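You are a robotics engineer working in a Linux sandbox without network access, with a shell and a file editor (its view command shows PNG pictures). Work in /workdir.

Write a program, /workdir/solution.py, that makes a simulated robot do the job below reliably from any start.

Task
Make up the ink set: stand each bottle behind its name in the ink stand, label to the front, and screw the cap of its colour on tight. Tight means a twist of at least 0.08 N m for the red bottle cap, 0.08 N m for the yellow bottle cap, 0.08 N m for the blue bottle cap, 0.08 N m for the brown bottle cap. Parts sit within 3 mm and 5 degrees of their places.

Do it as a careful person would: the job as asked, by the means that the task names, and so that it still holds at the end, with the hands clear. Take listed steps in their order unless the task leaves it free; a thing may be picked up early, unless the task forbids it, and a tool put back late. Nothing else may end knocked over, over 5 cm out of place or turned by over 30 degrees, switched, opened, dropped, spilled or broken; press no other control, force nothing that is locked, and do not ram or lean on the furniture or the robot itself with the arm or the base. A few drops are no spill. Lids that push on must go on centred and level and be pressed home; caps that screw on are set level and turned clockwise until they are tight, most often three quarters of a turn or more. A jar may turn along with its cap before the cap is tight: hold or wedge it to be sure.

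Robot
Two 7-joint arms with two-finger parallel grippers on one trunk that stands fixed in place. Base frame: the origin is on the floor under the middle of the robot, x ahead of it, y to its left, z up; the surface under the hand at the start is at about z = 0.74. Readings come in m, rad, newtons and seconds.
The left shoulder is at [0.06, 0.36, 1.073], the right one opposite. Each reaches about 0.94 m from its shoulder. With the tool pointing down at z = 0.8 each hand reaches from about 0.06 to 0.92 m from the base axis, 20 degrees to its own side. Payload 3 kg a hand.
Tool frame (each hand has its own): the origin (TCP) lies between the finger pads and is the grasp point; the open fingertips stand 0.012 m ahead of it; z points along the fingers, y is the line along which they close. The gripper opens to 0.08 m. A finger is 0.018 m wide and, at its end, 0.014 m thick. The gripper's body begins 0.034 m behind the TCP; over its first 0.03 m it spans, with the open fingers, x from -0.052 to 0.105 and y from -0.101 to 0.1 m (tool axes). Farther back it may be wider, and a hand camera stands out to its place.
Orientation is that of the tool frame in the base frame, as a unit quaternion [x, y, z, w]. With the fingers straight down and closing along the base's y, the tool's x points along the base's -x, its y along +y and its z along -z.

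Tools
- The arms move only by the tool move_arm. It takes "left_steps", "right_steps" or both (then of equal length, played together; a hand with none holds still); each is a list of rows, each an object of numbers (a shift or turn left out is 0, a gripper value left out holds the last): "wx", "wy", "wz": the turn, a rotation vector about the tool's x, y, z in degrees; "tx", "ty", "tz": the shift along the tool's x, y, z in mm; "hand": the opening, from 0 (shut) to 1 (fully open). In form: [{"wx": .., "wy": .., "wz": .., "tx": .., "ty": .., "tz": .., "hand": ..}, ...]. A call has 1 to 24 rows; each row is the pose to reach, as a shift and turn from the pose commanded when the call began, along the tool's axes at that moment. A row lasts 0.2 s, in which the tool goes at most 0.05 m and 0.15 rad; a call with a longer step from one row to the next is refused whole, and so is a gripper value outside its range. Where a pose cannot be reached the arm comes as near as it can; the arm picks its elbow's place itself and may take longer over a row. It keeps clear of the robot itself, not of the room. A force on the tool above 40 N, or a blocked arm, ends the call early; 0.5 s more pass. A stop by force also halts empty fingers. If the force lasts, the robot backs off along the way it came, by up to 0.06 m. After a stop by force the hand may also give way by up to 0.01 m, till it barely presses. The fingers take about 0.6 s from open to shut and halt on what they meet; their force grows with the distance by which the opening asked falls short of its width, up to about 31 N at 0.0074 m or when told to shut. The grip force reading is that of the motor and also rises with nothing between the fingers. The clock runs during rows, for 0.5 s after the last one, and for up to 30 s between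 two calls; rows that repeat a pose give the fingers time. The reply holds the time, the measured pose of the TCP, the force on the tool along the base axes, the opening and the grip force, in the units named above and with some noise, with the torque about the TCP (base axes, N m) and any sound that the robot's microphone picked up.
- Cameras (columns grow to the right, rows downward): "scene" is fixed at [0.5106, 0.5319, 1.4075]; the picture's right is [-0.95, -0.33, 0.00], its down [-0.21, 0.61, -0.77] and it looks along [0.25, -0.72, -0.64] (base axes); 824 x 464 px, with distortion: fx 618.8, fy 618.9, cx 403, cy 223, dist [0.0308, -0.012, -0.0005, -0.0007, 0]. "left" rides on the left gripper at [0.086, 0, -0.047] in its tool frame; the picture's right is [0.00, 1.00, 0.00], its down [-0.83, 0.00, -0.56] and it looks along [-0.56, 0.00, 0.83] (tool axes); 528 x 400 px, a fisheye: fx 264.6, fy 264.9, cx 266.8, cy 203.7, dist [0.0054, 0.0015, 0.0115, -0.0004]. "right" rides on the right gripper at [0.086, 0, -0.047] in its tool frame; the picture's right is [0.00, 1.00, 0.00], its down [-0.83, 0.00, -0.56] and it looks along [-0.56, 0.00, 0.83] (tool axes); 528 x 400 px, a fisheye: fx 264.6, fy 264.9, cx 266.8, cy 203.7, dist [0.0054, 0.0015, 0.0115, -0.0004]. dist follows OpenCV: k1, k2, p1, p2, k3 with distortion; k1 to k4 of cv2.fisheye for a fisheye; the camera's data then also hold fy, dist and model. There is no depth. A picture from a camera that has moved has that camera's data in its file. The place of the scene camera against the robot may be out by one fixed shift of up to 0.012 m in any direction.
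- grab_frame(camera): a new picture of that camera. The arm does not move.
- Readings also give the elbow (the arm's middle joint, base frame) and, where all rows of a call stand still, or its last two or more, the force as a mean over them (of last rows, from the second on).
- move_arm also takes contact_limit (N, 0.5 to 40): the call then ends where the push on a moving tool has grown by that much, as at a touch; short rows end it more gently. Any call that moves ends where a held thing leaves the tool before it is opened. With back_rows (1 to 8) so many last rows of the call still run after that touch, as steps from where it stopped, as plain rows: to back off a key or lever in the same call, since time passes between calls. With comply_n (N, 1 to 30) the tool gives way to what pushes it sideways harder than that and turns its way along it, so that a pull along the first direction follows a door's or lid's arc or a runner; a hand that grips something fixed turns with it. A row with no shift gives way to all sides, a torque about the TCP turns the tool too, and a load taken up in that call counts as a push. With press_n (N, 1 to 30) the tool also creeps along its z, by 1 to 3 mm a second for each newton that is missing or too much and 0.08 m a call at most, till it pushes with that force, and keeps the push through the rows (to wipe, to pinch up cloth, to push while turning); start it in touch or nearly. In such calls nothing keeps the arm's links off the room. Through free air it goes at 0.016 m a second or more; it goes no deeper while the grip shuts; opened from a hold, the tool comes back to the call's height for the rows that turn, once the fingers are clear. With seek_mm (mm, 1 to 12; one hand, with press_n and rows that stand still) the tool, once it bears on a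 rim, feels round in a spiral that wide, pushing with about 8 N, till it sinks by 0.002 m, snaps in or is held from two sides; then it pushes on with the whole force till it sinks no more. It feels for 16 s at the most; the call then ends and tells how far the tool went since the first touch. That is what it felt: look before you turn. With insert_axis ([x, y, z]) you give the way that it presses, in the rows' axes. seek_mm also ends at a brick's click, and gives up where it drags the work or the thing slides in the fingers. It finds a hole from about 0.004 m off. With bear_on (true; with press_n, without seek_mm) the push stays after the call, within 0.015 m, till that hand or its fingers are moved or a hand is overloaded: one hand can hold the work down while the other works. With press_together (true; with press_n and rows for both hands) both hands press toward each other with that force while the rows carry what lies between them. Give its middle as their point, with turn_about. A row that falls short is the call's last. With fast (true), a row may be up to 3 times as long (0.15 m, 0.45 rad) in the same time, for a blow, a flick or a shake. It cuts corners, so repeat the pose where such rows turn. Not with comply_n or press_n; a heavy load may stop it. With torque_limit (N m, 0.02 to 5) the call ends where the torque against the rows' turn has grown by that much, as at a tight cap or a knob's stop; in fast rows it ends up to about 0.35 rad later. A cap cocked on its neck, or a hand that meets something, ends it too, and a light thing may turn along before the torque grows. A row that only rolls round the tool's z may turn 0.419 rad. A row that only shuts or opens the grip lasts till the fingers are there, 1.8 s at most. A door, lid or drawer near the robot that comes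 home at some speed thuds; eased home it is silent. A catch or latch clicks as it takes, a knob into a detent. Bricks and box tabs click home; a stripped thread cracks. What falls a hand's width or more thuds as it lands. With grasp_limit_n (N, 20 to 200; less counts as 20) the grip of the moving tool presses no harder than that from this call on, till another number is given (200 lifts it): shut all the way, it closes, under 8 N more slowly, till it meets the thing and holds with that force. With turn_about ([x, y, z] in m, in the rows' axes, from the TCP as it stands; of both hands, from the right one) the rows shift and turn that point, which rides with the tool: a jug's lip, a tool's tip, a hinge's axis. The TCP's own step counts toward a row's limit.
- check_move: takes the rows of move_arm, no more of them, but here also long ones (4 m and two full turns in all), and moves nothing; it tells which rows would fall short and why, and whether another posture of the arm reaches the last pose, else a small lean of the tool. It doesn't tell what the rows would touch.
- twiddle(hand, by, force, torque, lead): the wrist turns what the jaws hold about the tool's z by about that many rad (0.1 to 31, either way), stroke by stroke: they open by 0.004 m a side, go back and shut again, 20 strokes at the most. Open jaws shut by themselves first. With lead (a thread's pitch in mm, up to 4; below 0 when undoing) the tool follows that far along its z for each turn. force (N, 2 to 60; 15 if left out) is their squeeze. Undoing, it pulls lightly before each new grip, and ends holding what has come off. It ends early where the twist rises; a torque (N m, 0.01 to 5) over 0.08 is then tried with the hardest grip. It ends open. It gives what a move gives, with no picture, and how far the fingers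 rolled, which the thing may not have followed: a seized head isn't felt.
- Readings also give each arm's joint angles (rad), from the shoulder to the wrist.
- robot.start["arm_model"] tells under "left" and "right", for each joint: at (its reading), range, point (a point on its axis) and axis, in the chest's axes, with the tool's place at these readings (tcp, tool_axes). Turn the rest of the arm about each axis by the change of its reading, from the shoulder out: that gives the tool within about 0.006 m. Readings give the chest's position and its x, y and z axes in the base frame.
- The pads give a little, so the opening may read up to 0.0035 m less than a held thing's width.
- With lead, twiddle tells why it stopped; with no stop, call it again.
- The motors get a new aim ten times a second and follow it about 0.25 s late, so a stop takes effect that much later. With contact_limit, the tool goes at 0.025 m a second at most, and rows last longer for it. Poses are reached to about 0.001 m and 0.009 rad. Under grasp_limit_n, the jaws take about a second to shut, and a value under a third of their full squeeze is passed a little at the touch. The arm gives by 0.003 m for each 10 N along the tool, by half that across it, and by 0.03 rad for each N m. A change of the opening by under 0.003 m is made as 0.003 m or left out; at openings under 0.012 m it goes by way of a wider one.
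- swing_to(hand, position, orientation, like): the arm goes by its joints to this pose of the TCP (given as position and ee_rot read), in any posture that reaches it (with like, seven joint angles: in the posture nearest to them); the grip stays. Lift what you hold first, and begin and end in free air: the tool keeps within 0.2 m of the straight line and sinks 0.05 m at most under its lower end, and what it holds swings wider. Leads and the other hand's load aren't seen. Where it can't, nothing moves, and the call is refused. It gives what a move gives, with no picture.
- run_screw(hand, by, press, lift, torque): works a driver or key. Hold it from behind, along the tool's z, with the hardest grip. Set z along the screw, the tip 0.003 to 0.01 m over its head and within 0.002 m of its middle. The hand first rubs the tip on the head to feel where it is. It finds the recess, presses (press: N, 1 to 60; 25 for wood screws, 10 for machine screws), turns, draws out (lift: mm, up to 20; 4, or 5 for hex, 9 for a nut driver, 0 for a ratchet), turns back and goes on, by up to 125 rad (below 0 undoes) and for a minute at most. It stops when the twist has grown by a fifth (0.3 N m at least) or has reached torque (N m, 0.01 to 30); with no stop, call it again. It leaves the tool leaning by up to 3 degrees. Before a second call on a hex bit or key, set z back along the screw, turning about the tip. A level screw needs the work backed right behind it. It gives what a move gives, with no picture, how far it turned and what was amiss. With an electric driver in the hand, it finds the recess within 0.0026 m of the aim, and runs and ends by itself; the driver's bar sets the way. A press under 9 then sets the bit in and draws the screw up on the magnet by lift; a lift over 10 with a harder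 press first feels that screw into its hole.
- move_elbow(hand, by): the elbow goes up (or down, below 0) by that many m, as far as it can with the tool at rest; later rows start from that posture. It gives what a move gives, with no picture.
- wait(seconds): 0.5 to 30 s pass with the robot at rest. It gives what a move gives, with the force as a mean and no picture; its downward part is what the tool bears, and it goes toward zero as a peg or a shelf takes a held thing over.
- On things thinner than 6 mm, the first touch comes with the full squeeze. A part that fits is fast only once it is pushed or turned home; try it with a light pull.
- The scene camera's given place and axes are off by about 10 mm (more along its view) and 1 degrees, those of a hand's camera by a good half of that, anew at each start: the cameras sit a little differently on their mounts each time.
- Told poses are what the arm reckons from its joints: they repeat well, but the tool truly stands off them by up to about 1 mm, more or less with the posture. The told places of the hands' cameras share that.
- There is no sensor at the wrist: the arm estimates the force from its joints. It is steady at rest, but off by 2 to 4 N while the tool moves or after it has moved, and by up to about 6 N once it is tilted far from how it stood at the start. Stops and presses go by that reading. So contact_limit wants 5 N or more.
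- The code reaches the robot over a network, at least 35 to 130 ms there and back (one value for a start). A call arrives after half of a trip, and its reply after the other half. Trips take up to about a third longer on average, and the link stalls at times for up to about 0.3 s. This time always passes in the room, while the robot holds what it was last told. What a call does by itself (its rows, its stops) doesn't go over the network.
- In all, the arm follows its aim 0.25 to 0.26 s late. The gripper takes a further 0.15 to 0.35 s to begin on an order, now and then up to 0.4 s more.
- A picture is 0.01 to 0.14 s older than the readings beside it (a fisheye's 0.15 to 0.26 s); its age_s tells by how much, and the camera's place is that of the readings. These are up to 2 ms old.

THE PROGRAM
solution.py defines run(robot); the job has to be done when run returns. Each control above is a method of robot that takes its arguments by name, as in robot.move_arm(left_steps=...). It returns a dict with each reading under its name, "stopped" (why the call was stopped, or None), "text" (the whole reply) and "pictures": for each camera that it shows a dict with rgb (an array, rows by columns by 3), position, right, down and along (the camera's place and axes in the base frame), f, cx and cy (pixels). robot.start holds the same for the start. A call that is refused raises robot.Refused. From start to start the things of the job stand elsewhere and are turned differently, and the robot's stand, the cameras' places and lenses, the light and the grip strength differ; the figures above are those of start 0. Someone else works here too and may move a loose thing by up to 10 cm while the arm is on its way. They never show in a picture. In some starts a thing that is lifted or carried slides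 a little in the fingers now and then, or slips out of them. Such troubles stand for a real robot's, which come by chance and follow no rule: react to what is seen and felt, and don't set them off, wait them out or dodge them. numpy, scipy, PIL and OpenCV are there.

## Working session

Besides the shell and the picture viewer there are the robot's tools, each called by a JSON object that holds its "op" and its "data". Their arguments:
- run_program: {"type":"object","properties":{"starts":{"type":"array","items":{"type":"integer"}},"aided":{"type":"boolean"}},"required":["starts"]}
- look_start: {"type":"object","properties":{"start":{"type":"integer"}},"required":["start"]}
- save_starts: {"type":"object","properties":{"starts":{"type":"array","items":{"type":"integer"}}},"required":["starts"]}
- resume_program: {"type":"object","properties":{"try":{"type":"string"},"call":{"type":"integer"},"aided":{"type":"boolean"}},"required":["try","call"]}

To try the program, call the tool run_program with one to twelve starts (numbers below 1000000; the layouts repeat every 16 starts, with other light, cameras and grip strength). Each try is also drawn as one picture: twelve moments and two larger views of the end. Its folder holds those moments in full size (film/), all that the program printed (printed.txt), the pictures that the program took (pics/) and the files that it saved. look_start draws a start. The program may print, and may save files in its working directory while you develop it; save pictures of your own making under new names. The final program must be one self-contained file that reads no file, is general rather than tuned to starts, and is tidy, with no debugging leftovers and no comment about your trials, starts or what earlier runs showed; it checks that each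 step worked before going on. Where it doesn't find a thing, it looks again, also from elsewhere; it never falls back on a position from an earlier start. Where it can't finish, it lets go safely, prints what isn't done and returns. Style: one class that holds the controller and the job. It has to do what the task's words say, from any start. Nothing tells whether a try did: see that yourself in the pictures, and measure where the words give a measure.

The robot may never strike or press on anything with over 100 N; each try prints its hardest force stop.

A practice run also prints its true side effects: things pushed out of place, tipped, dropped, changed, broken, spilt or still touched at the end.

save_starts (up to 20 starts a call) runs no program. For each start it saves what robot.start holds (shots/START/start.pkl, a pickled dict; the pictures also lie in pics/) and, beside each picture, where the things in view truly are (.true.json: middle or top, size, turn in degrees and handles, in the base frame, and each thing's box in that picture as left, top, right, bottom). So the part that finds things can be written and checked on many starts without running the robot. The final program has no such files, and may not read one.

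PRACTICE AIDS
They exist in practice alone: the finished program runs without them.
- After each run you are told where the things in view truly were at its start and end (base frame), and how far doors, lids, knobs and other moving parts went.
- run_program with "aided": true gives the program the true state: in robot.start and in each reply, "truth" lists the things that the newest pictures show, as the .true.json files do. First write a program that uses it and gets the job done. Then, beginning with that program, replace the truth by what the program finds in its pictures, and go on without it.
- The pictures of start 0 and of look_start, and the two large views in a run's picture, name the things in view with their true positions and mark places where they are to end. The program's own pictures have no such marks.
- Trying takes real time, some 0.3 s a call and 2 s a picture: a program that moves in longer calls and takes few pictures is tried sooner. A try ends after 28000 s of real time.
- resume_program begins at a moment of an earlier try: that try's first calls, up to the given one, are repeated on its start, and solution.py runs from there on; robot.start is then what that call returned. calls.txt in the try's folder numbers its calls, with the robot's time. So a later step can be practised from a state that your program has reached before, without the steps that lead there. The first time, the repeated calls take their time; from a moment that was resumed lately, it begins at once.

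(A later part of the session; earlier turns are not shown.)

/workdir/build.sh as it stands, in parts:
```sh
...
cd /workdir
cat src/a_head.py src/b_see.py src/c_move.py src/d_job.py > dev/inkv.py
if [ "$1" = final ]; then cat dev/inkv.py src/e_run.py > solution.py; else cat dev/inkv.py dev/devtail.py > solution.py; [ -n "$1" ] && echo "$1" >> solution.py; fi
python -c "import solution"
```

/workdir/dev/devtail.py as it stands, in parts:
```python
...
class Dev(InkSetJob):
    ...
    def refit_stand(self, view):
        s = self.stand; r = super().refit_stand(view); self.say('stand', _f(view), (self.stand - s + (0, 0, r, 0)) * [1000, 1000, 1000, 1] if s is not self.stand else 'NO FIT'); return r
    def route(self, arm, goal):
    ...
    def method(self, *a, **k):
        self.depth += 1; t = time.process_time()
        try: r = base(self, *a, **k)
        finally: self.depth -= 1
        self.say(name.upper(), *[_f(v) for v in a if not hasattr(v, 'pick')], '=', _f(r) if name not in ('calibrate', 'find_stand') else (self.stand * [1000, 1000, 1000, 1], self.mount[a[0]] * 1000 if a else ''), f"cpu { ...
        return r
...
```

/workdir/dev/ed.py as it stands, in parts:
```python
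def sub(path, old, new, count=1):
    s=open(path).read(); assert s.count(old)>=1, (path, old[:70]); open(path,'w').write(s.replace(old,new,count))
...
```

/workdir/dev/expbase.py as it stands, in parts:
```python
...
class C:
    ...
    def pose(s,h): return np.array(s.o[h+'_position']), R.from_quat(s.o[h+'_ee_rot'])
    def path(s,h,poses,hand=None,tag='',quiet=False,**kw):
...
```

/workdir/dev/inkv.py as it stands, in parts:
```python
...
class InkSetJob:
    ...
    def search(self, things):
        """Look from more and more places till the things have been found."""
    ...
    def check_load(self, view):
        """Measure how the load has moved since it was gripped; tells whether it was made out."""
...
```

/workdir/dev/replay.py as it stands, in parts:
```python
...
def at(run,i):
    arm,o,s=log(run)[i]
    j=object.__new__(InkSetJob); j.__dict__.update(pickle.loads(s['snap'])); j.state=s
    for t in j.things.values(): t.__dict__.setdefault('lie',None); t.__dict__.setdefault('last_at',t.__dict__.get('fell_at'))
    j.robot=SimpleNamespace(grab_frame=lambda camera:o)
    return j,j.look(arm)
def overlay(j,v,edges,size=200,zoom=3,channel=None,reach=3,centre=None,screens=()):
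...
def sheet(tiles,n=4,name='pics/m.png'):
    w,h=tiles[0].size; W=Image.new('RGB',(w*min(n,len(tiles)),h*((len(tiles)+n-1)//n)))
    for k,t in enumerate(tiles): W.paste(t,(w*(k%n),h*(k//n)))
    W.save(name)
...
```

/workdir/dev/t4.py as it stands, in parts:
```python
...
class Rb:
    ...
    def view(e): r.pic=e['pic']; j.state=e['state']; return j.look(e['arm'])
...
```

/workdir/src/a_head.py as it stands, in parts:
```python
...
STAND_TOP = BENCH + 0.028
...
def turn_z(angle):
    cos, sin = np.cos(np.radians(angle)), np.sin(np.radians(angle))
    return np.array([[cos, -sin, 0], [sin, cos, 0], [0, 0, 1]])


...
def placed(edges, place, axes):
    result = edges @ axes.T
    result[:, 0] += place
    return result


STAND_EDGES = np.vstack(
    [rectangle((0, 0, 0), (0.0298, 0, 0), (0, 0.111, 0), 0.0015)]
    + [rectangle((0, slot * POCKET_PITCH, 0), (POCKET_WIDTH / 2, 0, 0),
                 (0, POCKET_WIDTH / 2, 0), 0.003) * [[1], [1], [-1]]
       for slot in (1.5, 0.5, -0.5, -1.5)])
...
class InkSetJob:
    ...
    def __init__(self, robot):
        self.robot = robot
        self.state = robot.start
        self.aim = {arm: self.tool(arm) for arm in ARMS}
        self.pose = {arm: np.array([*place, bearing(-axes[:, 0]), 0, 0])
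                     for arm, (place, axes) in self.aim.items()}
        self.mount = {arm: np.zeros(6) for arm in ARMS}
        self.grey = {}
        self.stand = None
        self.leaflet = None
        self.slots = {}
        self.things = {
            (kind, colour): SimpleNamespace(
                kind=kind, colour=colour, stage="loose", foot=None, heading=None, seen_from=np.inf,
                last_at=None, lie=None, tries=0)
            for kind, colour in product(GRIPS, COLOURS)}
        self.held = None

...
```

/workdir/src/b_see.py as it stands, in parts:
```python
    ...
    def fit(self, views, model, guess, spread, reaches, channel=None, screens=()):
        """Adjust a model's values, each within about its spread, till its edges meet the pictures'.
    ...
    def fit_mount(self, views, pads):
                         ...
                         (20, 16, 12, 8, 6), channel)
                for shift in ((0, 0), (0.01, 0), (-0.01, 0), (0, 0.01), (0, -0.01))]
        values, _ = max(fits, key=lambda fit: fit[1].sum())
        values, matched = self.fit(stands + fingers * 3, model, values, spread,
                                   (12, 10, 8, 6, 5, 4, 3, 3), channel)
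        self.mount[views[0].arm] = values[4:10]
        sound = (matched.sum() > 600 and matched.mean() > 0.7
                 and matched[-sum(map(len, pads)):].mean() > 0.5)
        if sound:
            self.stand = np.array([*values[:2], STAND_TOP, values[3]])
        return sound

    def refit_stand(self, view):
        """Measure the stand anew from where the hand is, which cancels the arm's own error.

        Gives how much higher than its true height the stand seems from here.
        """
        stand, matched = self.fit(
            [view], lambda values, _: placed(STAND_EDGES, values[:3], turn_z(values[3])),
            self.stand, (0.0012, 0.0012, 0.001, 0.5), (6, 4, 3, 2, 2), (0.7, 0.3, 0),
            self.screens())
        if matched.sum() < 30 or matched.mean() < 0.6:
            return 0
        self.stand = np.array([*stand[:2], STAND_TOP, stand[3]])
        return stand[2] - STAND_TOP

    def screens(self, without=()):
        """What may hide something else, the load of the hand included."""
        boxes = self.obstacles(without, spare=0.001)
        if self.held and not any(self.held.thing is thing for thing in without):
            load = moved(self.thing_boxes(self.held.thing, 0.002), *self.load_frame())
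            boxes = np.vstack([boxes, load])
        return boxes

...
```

```bash
cd /workdir && grep -c "NO FIT" runs/03[36]_*/trace.txt | grep -v ":0" | tr '\n' ' '; cat > /tmp/a.py <<'E'
import sys; sys.path.insert(0,'dev')
from replay import *
run='036_start380'
own=at(run,60)[0].stand.copy(); print(own*1000)
tiles=[]
for k in (73,74,75,85,86,97):
    j,v=at(run,k)
    for name,g in (('was',j.stand.copy()),('own',own)):
        stand, matched = j.fit([v], lambda values, _: placed(STAND_EDGES, values[:3], turn_z(values[3])), g, (0.0012, 0.0012, 0.001, 0.5), (6, 4, 3, 2, 2), (0.7, 0.3, 0), j.screens())
        print(k,name,g*[1e3,1e3,1e3,1],stand*[1e3,1e3,1e3,1],matched.sum(),round(matched.mean(),2))
        if k==73: tiles.append(overlay(j,v,placed(STAND_EDGES, stand[:3], turn_z(stand[3])),size=380,zoom=2,channel=(0.7,0.3,0),screens=j.screens()))
sheet(tiles,2)
E
python /tmp/a.py
```

```text
runs/033_start340/trace.txt:1 runs/033_start342/trace.txt:5 runs/033_start344/trace.txt:1 runs/033_start345/trace.txt:4 runs/033_start346/trace.txt:2 runs/033_start348/trace.txt:4 runs/033_start349/trace.txt:1 runs/033_start350/trace.txt:2 runs/036_start368/trace.txt:2 runs/036_start369/trace.txt:1 runs/036_start371/trace.txt:1 runs/036_start373/trace.txt:1 runs/036_start375/trace.txt:3 runs/036_start376/trace.txt:1 runs/036_start377/trace.txt:5 runs/036_start378/trace.txt:1 runs/036_start380/trace.txt:17 [ 879.94   29.41  768.   -317.04]
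73 was [882.1   32.85 768.    -1.33] [880.97  31.87 768.56  -1.27] 19 0.33
73 own [879.94  29.41 768.    -0.32] [879.73  30.4  767.75  -0.32] 51 0.88
74 was [882.1   32.85 768.    -1.33] [881.75  32.67 768.2   -1.69] 27 0.28
74 own [879.94  29.41 768.    -0.32] [879.62  30.04 767.59  -0.31] 51 0.88
75 was [882.1   32.85 768.    -1.33] [881.63  32.33 768.35  -1.57] 23 0.26
75 own [879.94  29.41 768.    -0.32] [879.58  30.26 767.75  -0.31] 51 0.88
85 was [882.1   32.85 768.    -1.33] [881.76  32.73 768.15  -1.57] 23 0.25
85 own [879.94  29.41 768.    -0.32] [879.75  30.24 767.8   -0.29] 52 0.87
86 was [882.1   32.85 768.    -1.33] [881.64  31.86 768.49  -1.51] 23 0.26
86 own [879.94  29.41 768.    -0.32] [879.64  30.17 767.92  -0.28] 50 0.85
97 was [882.1   32.85 768.    -1.33] [881.54  31.88 768.49  -1.43] 15 0.25
97 own [879.94  29.41 768.    -0.32] [879.71  30.37 767.9   -0.21] 52 0.87
```

View /workdir/pics/m.png

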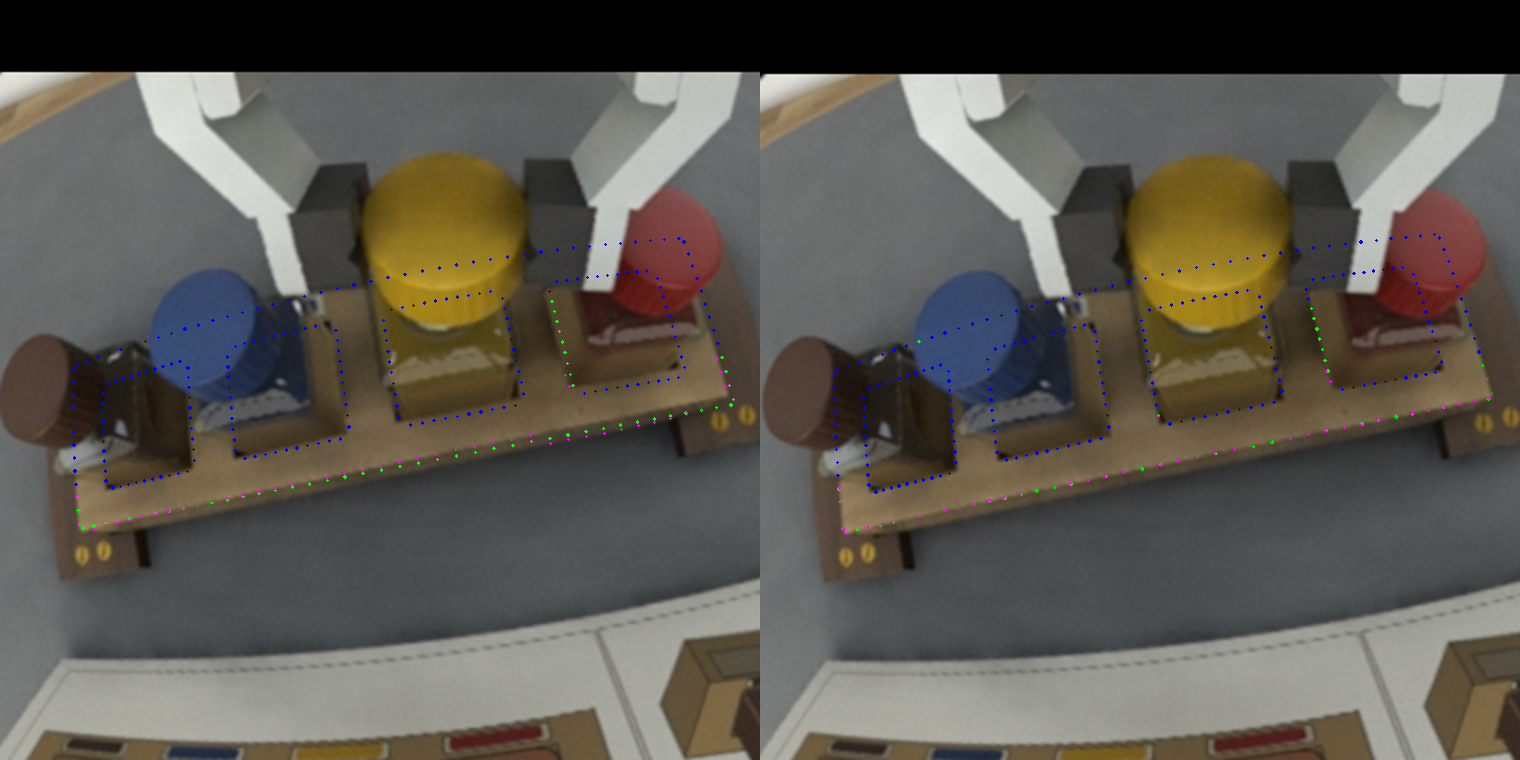

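```bash
cd /workdir && cat > dev/t33.py <<'E'
import sys,re,glob; sys.path.insert(0,'dev')
from replay import *
def one(j,v,g):
    return j.fit([v], lambda values, _: placed(STAND_EDGES, values[:3], turn_z(values[3])), g, (0.0012, 0.0012, 0.001, 0.5), (6, 4, 3, 2, 2), (0.7, 0.3, 0), j.screens())
ok=lambda m: m.sum()>=30 and m.mean()>=0.6
tot=np.zeros(4,int)
for r in sorted(glob.glob('runs/'+sys.argv[1])):
    run=r[5:]; txt=open(r+'/trace.txt').read()
    idx=[(int(a),b) for a,b in re.findall(r'stand view(\d+) (NO FIT)?',txt)]
    own={'right':at(run,6)[0].stand.copy(),'left':at(run,10)[0].stand.copy()}
    for k,nf in idx:
        j,v=at(run,k)
        if j.held: # as check_load would
            j.check_load(v)
        s,m=one(j,v,own[v.arm])
        fits=[(s,m)]+[one(j,v,own[v.arm]+(dx,dy,0,0)) for dx,dy in ((.002,0),(-.002,0),(0,.002),(0,-.002))] if not ok(m) else [(s,m)]
        s2,m2=max(fits,key=lambda f:f[1].sum())
        tot+=(1,bool(nf),not ok(m),not ok(m2))
        if not ok(m): print(run,k,v.arm,'roll',j.pose[v.arm][4:].round(),'was',nf or 'ok',m.sum(),len(m),'multi',m2.sum(),len(m2),(s2-own[v.arm])*[1e3,1e3,1e3,1])
        if ok(m2): own[v.arm]=np.array([*s2[:2],STAND_TOP,s2[3]])
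print(tot)
E
(timeout 570 python dev/t33.py '033*' > /tmp/o1.txt 2>&1 & timeout 570 python dev/t33.py '036*' > /tmp/o2.txt 2>&1; wait; cut -c1-130 /tmp/o1.txt /tmp/o2.txt)
```

```text
033_start340 65 left roll [0. 0.] was NO FIT 51 94 multi 87 118 [-1.06  0.55 -0.45 -0.1 ]
033_start342 43 right roll [0. 0.] was NO FIT 47 97 multi 80 97 [-1.89  1.67 -0.37 -0.22]
033_start342 47 right roll [-0.  0.] was NO FIT 47 113 multi 63 109 [ 1.99 -0.79 -0.25  0.37]
033_start342 53 right roll [0. 0.] was NO FIT 55 120 multi 57 120 [ 0.18 -0.82  0.26 -0.06]
033_start342 54 right roll [0. 0.] was NO FIT 60 120 multi 60 120 [ 0.15 -0.31 -0.12 -0.3 ]
033_start342 55 right roll [0. 0.] was NO FIT 59 121 multi 59 121 [ 0.1  -0.62  0.04  0.05]
033_start342 64 left roll [0. 0.] was ok 37 64 multi 37 64 [-0.29 -0.18 -0.49  0.15]
033_start342 65 left roll [0. 0.] was ok 44 79 multi 64 80 [-1.07 -0.12 -0.12  0.83]
033_start344 51 right roll [15.  0.] was NO FIT 63 107 multi 64 118 [ 0.04 -0.23  0.1  -0.3 ]
033_start345 43 right roll [0. 0.] was ok 44 80 multi 81 121 [-2.8   0.17 -0.57 -0.22]
033_start345 45 right roll [0. 0.] was NO FIT 53 98 multi 53 98 [ 0.04 -0.39  0.4   0.05]
033_start345 52 right roll [0. 0.] was NO FIT 41 70 multi 42 71 [-0.38 -0.66  0.    0.14]
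033_start345 57 left roll [0. 0.] was NO FIT 43 98 multi 72 109 [ 0.35  0.82 -0.47 -0.18]
033_start346 43 right roll [8. 0.] was NO FIT 46 90 multi 68 91 [-1.82  0.53 -0.07 -0.35]
033_start347 53 left roll [0. 0.] was ok 65 115 multi 84 120 [-1.67 -0.37 -0.23 -0.08]
033_start347 58 left roll [8. 0.] was ok 74 125 multi 107 123 [ 1.7  -0.23  0.02  0.03]
033_start348 69 right roll [44.  0.] was NO FIT 23 23 multi 57 81 [-0.98 -0.31  0.19 -0.15]
033_start349 55 right roll [0. 0.] was NO FIT 68 117 multi 85 120 [-1.7  -0.55 -0.05 -0.03]
033_start350 41 right roll [0. 0.] was NO FIT 56 103 multi 71 103 [-1.64  0.05 -0.38 -0.38]
033_start350 51 right roll [8. 0.] was NO FIT 56 95 multi 56 95 [-0.   -0.28 -0.32  0.07]
[251  20  20   9]
036_start368 54 right roll [0. 0.] was NO FIT 63 108 multi 87 109 [-1.16  0.    0.28 -0.4 ]
036_start368 58 right roll [15.  0.] was ok 74 124 multi 89 110 [ 1.75  0.11 -0.44  0.01]
036_start368 59 right roll [15.  0.] was NO FIT 32 78 multi 62 94 [-2.51  0.37  0.38 -0.04]
036_start368 64 right roll [8. 0.] was ok 67 127 multi 90 125 [ 2.08 -0.43 -0.33  0.01]
036_start368 66 right roll [8. 0.] was ok 61 104 multi 82 111 [-1.46  0.74 -0.18 -0.09]
036_start368 70 right roll [21.  0.] was ok 44 81 multi 66 81 [ 1.83 -0.47  0.02  0.12]
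036_start369 61 right roll [0. 0.] was NO FIT 53 103 multi 66 116 [-1.69  0.27  0.2  -0.12]
036_start371 49 right roll [0. 0.] was NO FIT 57 97 multi 73 98 [-1.96  0.07  0.01  0.13]
036_start373 43 right roll [0. 0.] was NO FIT 66 112 multi 71 105 [-1.75  0.92  0.33 -0.03]
036_start373 47 right roll [8. 0.] was ok 60 111 multi 75 109 [ 2.09 -0.25  0.29  0.07]
036_start374 51 left roll [0. 0.] was ok 56 99 multi 79 120 [-1.49  0.3  -0.16  0.09]
036_start376 54 left roll [0. 0.] was ok 47 86 multi 76 123 [-2.04 -0.23 -0.56  0.13]
036_start376 58 left roll [8. 0.] was NO FIT 57 117 multi 72 123 [ 0.12 -0.1  -0.05  0.49]
036_start377 45 right roll [0. 0.] was NO FIT 42 96 multi 50 89 [-0.53 -1.55  1.04 -0.45]
036_start377 51 right roll [0. 0.] was NO FIT 47 79 multi 71 105 [-1.51  0.9   0.42 -0.07]
036_start377 57 right roll [0. 0.] was NO FIT 32 78 multi 37 78 [-2.3  -0.15 -0.29 -0.12]
036_start377 63 left roll [0. 0.] was NO FIT 67 130 multi 69 130 [-0.1  -0.42 -0.    0.09]
036_start378 59 right roll [-0.  0.] was NO FIT 44 83 multi 53 123 [-0.54  0.03 -0.18  0.1 ]
[257  32  18   6]
```

```bash
cd /workdir && cat > /tmp/a.py <<'E'
import sys; sys.path.insert(0,'dev')
from replay import *
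tiles=[]
def one(j,v,g):
    return j.fit([v], lambda values, _: placed(STAND_EDGES, values[:3], turn_z(values[3])), g, (0.0012, 0.0012, 0.001, 0.5), (6, 4, 3, 2, 2), (0.7, 0.3, 0), j.screens())
for run,k in (('036_start368',59),('036_start371',49)):
    j,v=at(run,k)
    for dx in (0,-.002):
        s,m=one(j,v,j.stand+(dx,0,0,0)); print(run,k,s*[1e3,1e3,1e3,1],m.sum(),len(m),j.held and j.held.thing.colour)
        tiles.append(overlay(j,v,placed(STAND_EDGES, s[:3], turn_z(s[3])),size=240,zoom=3,channel=(0.7,0.3,0),screens=j.screens()).crop((0,120,720,600)))
sheet(tiles,2)
E
python /tmp/a.py; grep -E "stand view" runs/036_start368/trace.txt | awk '{$1="";$2="";print}' | tr '\n' ';' | cut -c1-1800
```

```text
036_start368 59 [830.66 -70.56 768.2   -0.5 ] 32 78 None
036_start368 59 [828.57 -70.91 768.38  -0.62] 62 94 None
036_start371 49 [780.27  30.5  768.2    0.11] 58 97 None
036_start371 49 [778.72  30.54 768.01  -0.01] 73 98 None
  view21 [ 1.1 -0.7 -0. -0.3];  view22 [-0.1 -0.5 -0.1 -0.1];  view26 [-1.3 1.2 0.2 0.3];  view27 [-0.1 -0.4 0.1 0.1];  view38 [ 1.1 -0.4 -0.2 -0.3];  view39 [-0.3 -0.1 -0.2 0. ];  view47 [ 0.4 -0.3 -0.1 0. ];  view48 [-0.3 0.1 -0.1 0. ];  view52 [ 0.1 -0.1 0.2 0. ];  view53 [-0.2 0.6 0.7 0. ];  view54 NO FIT;  view58 [ 0.6 0.1 -0.4 -0.4];  view59 NO FIT;  view60 [-0.1 -0.1 -0.2 -0. ];  view64 [ 0.2 -0.4 -0.3 0. ];  view65 [-0.5 0.8 -0.1 -0.1];  view66 [ 0.2 0.8 -0.2 0.1];  view70 [ 0.2 -0.5 0. -0. ];  view71 [-0.9 0.2 -0.4 0.3];  view72 [-0.2 -0.3 0.4 0. ];
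```

View /workdir/pics/m.png

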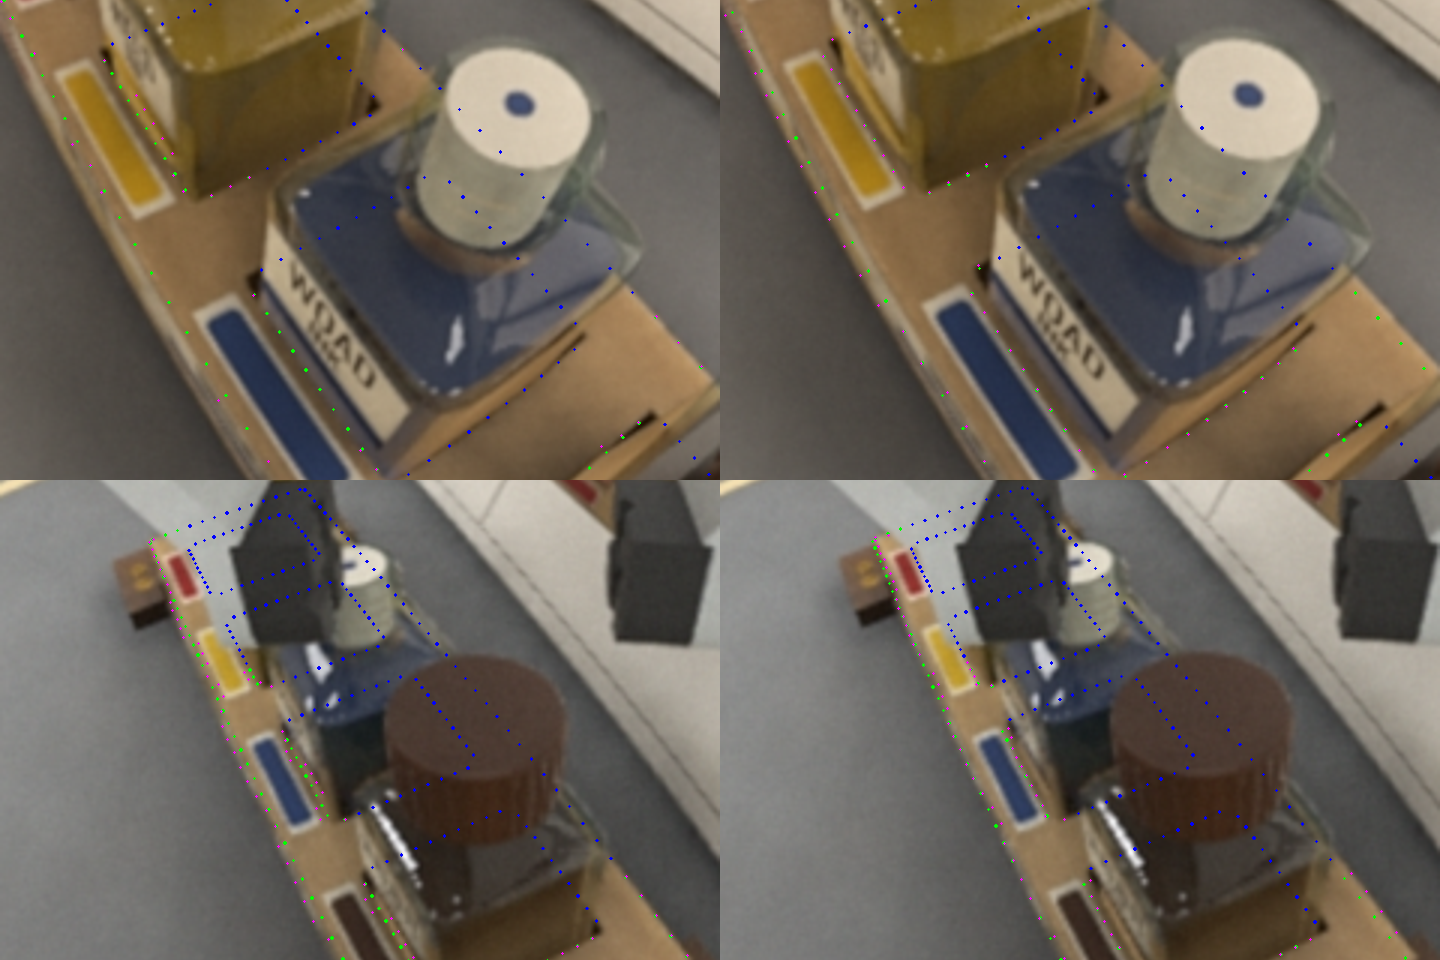

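```bash
cd /workdir && cat > /tmp/e.py <<'E'
import sys; sys.path.insert(0,'dev')
from ed import *
sub('src/a_head.py','        self.stand = None\n','        self.stand = None\n        self.stand_for = {}\n')
sub('src/b_see.py','''        if sound:
            self.stand = np.array([*values[:2], STAND_TOP, values[3]])
''','''        if sound:
            self.stand = np.array([*values[:2], STAND_TOP, values[3]])
            self.stand_for[views[0].arm] = self.stand
''')
method('src/b_see.py','refit_stand','''
    def refit_stand(self, view):
        """Measure the stand anew from where the hand is, which cancels the arm's own error.

        Gives how much higher than its true height the stand seems from here.
        """
        self.stand = self.stand_for[view.arm]
        stand, matched = self.fit(
            [view], lambda values, _: placed(STAND_EDGES, values[:3], turn_z(values[3])),
            self.stand, (0.0012, 0.0012, 0.001, 0.5), (6, 4, 3, 2, 2), (0.7, 0.3, 0),
            self.screens())
        if matched.sum() < 30 or matched.mean() < 0.6:
            return 0
        self.stand = self.stand_for[view.arm] = np.array([*stand[:2], STAND_TOP, stand[3]])
        return stand[2] - STAND_TOP
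''')
sub('dev/devtail.py',"s = self.stand; r = super().refit_stand(view)","s = self.stand_for[view.arm]; r = super().refit_stand(view)")
E
python /tmp/e.py; ./build.sh; for r in runs/03[36]_*; do awk -v r=$r '/ LOWER /{v=$NF; if (v>0.0035) n++} END{printf "%s:%d ", substr(r,15), n}' $r/trace.txt; done; echo; cat > dev/t34.py <<'E'
# how far each cap turned from being set on to the end (needs truth lines pasted from the tool reply: uses calls instead)
E
cat runs/036_start380/printed.txt | head -5; ls runs/036_start380/film | head -30 | tr '\n' ' '
```

```text
340:3 341:0 342:5 343:4 344:0 345:1 346:1 347:0 348:3 349:6 350:2 351:3 368:0 369:0 370:1 371:0 372:0 373:1 374:0 375:2 376:1 377:0 378:1 380:17 
{'SLID ': 1, 'TRUE SLIDE': 0, 'DROPPED': 0, 'NO ROUTE': 0, 'NOT SEEN': 0, 'PICK = False': 1, 'LOOK_FROM': 5, 'LOWER': 31, 'TURN_OVER': 0} The ink set is made up.
00_0s.png 01_53s.png 02_92s.png 03_156s.png 04_248s.png 05_347s.png 06_536s.png 07_700s.png 08_864s.png 09_1063s.png 10_1242s.png 11_1500s.png 
```

```bash
cd /workdir && for s in 342 343 349 340; do echo == $s; grep -E "PLAN |LOWER" runs/033_start$s/trace.txt | sed -E 's/PLAN \(.*\) = plan\((\w+ \w+ \w+ \w+).*/\1/; s/LOWER .* = //; s/^ *[0-9.]+ +//' | tr '\n' ';' | cut -c1-900; echo; done
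cat > /tmp/a.py <<'E'
import re,numpy as np
start={368:(-114,76,-58,-75),369:(-66,-98,-107,-91),370:(-110,108,-55,-122),371:(-122,-63,28,133),372:(-63,-112,-41,-58),373:(-115,-152,-146,-62),374:(138,-32,-42,-88),375:(117,17,31,-114),376:(-79,152,-107,-60),377:(-81,94,-46,-76),378:(-115,71,-95,-64),380:(-116,-105,-105,-110)}
end={368:(-96,75,-70,-57),369:(-49,-91,-130,-84),370:(-92,117,-36,-123),371:(-103,-54,47,133),372:(-35,-104,-21,-79),373:(-108,-173,-127,-63),374:(-144,-23,-34,-80),375:(95,7,48,-116),376:(-61,132,-97,-62),377:(-72,102,-28,-87),378:(-96,79,-86,-56),380:(-98,-89,-97,-72)}
C=('red','yellow','blue','brown')
for s in start:
    yaw=dict(zip(C,start[s])); cur=None; last=None
    for l in open(f'runs/036_start{s}/trace.txt'):
        m=re.search(r'= plan\((\w+) (\w+) \w+ \w+ \[(.*?)\]',l)
        if m: cur=(m[1],m[2],float(m[3].split()[3]))
        m=re.search(r'LOWER \[(.*?)\]',l)
        if m: last=float(m[1].split()[3])
        if 'RELEASE' in l and cur[1]=='cap': yaw[cur[0]]+=last-cur[2]
    print(s,[round((e-yaw[c]+180)%360-180) for c,e in zip(C,end[s])])
E
python /tmp/a.py
```

```text
== 342
yellow bottle left home;-0.0004 ;blue bottle right home;0.0011 ;brown bottle right home;0.0193 ;0.0192 ;0.0200 ;0.0009 ;red bottle left home;0.0004 ;yellow cap left home;0.0006 ;blue cap right home;0.0009 ;brown cap right home;0.0069 ;0.0069 ;0.0009 ;red cap right home;red cap right home;red cap left home;0.0006 ;

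== 343
yellow bottle left home;0.0178 ;0.0007 ;blue bottle left home;brown bottle left home;0.0171 ;-0.0000 ;red bottle left home;0.0187 ;0.0006 ;blue bottle left home;0.0183 ;0.0002 ;yellow cap left home;0.0010 ;brown cap right home;0.0006 ;blue cap right home;0.0007 ;red cap right spot;0.0002 ;red cap left home;0.0004 ;

== 349
yellow bottle left home;0.0190 ;0.0009 ;blue bottle left home;0.0190 ;0.0190 ;0.0189 ;0.0007 ;brown bottle left home;0.0182 ;0.0000 ;red bottle left spot;-0.0003 ;red bottle left home;0.0184 ;0.0006 ;yellow cap left home;0.0001 ;blue cap right home;0.0006 ;brown cap right home;0.0007 ;red cap left home;0.0004 ;

== 340
yellow bottle left home;blue bottle left home;0.0183 ;0.0002 ;red bottle left home;0.0172 ;-0.0001 ;brown bottle left home;0.0000 ;yellow bottle left home;0.0175 ;0.0002 ;yellow cap left home;0.0005 ;brown cap left home;0.0004 ;red cap left home;0.0010 ;blue cap right spot;0.0002 ;blue cap left home;0.0007 ;

368 [-1, -1, -1, -2]
369 [-2, -3, -2, -3]
370 [-1, -1, -1, -1]
371 [-1, -1, -1, 0]
372 [-2, -2, 0, -1]
373 [-2, -1, -1, -1]
374 [-2, -1, -1, -1]
375 [-1, 0, -2, -2]
376 [-2, 0, 0, -2]
377 [-1, -2, -2, -1]
378 [-1, -2, -1, -2]
380 [-2, -1, -1, -2]
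```

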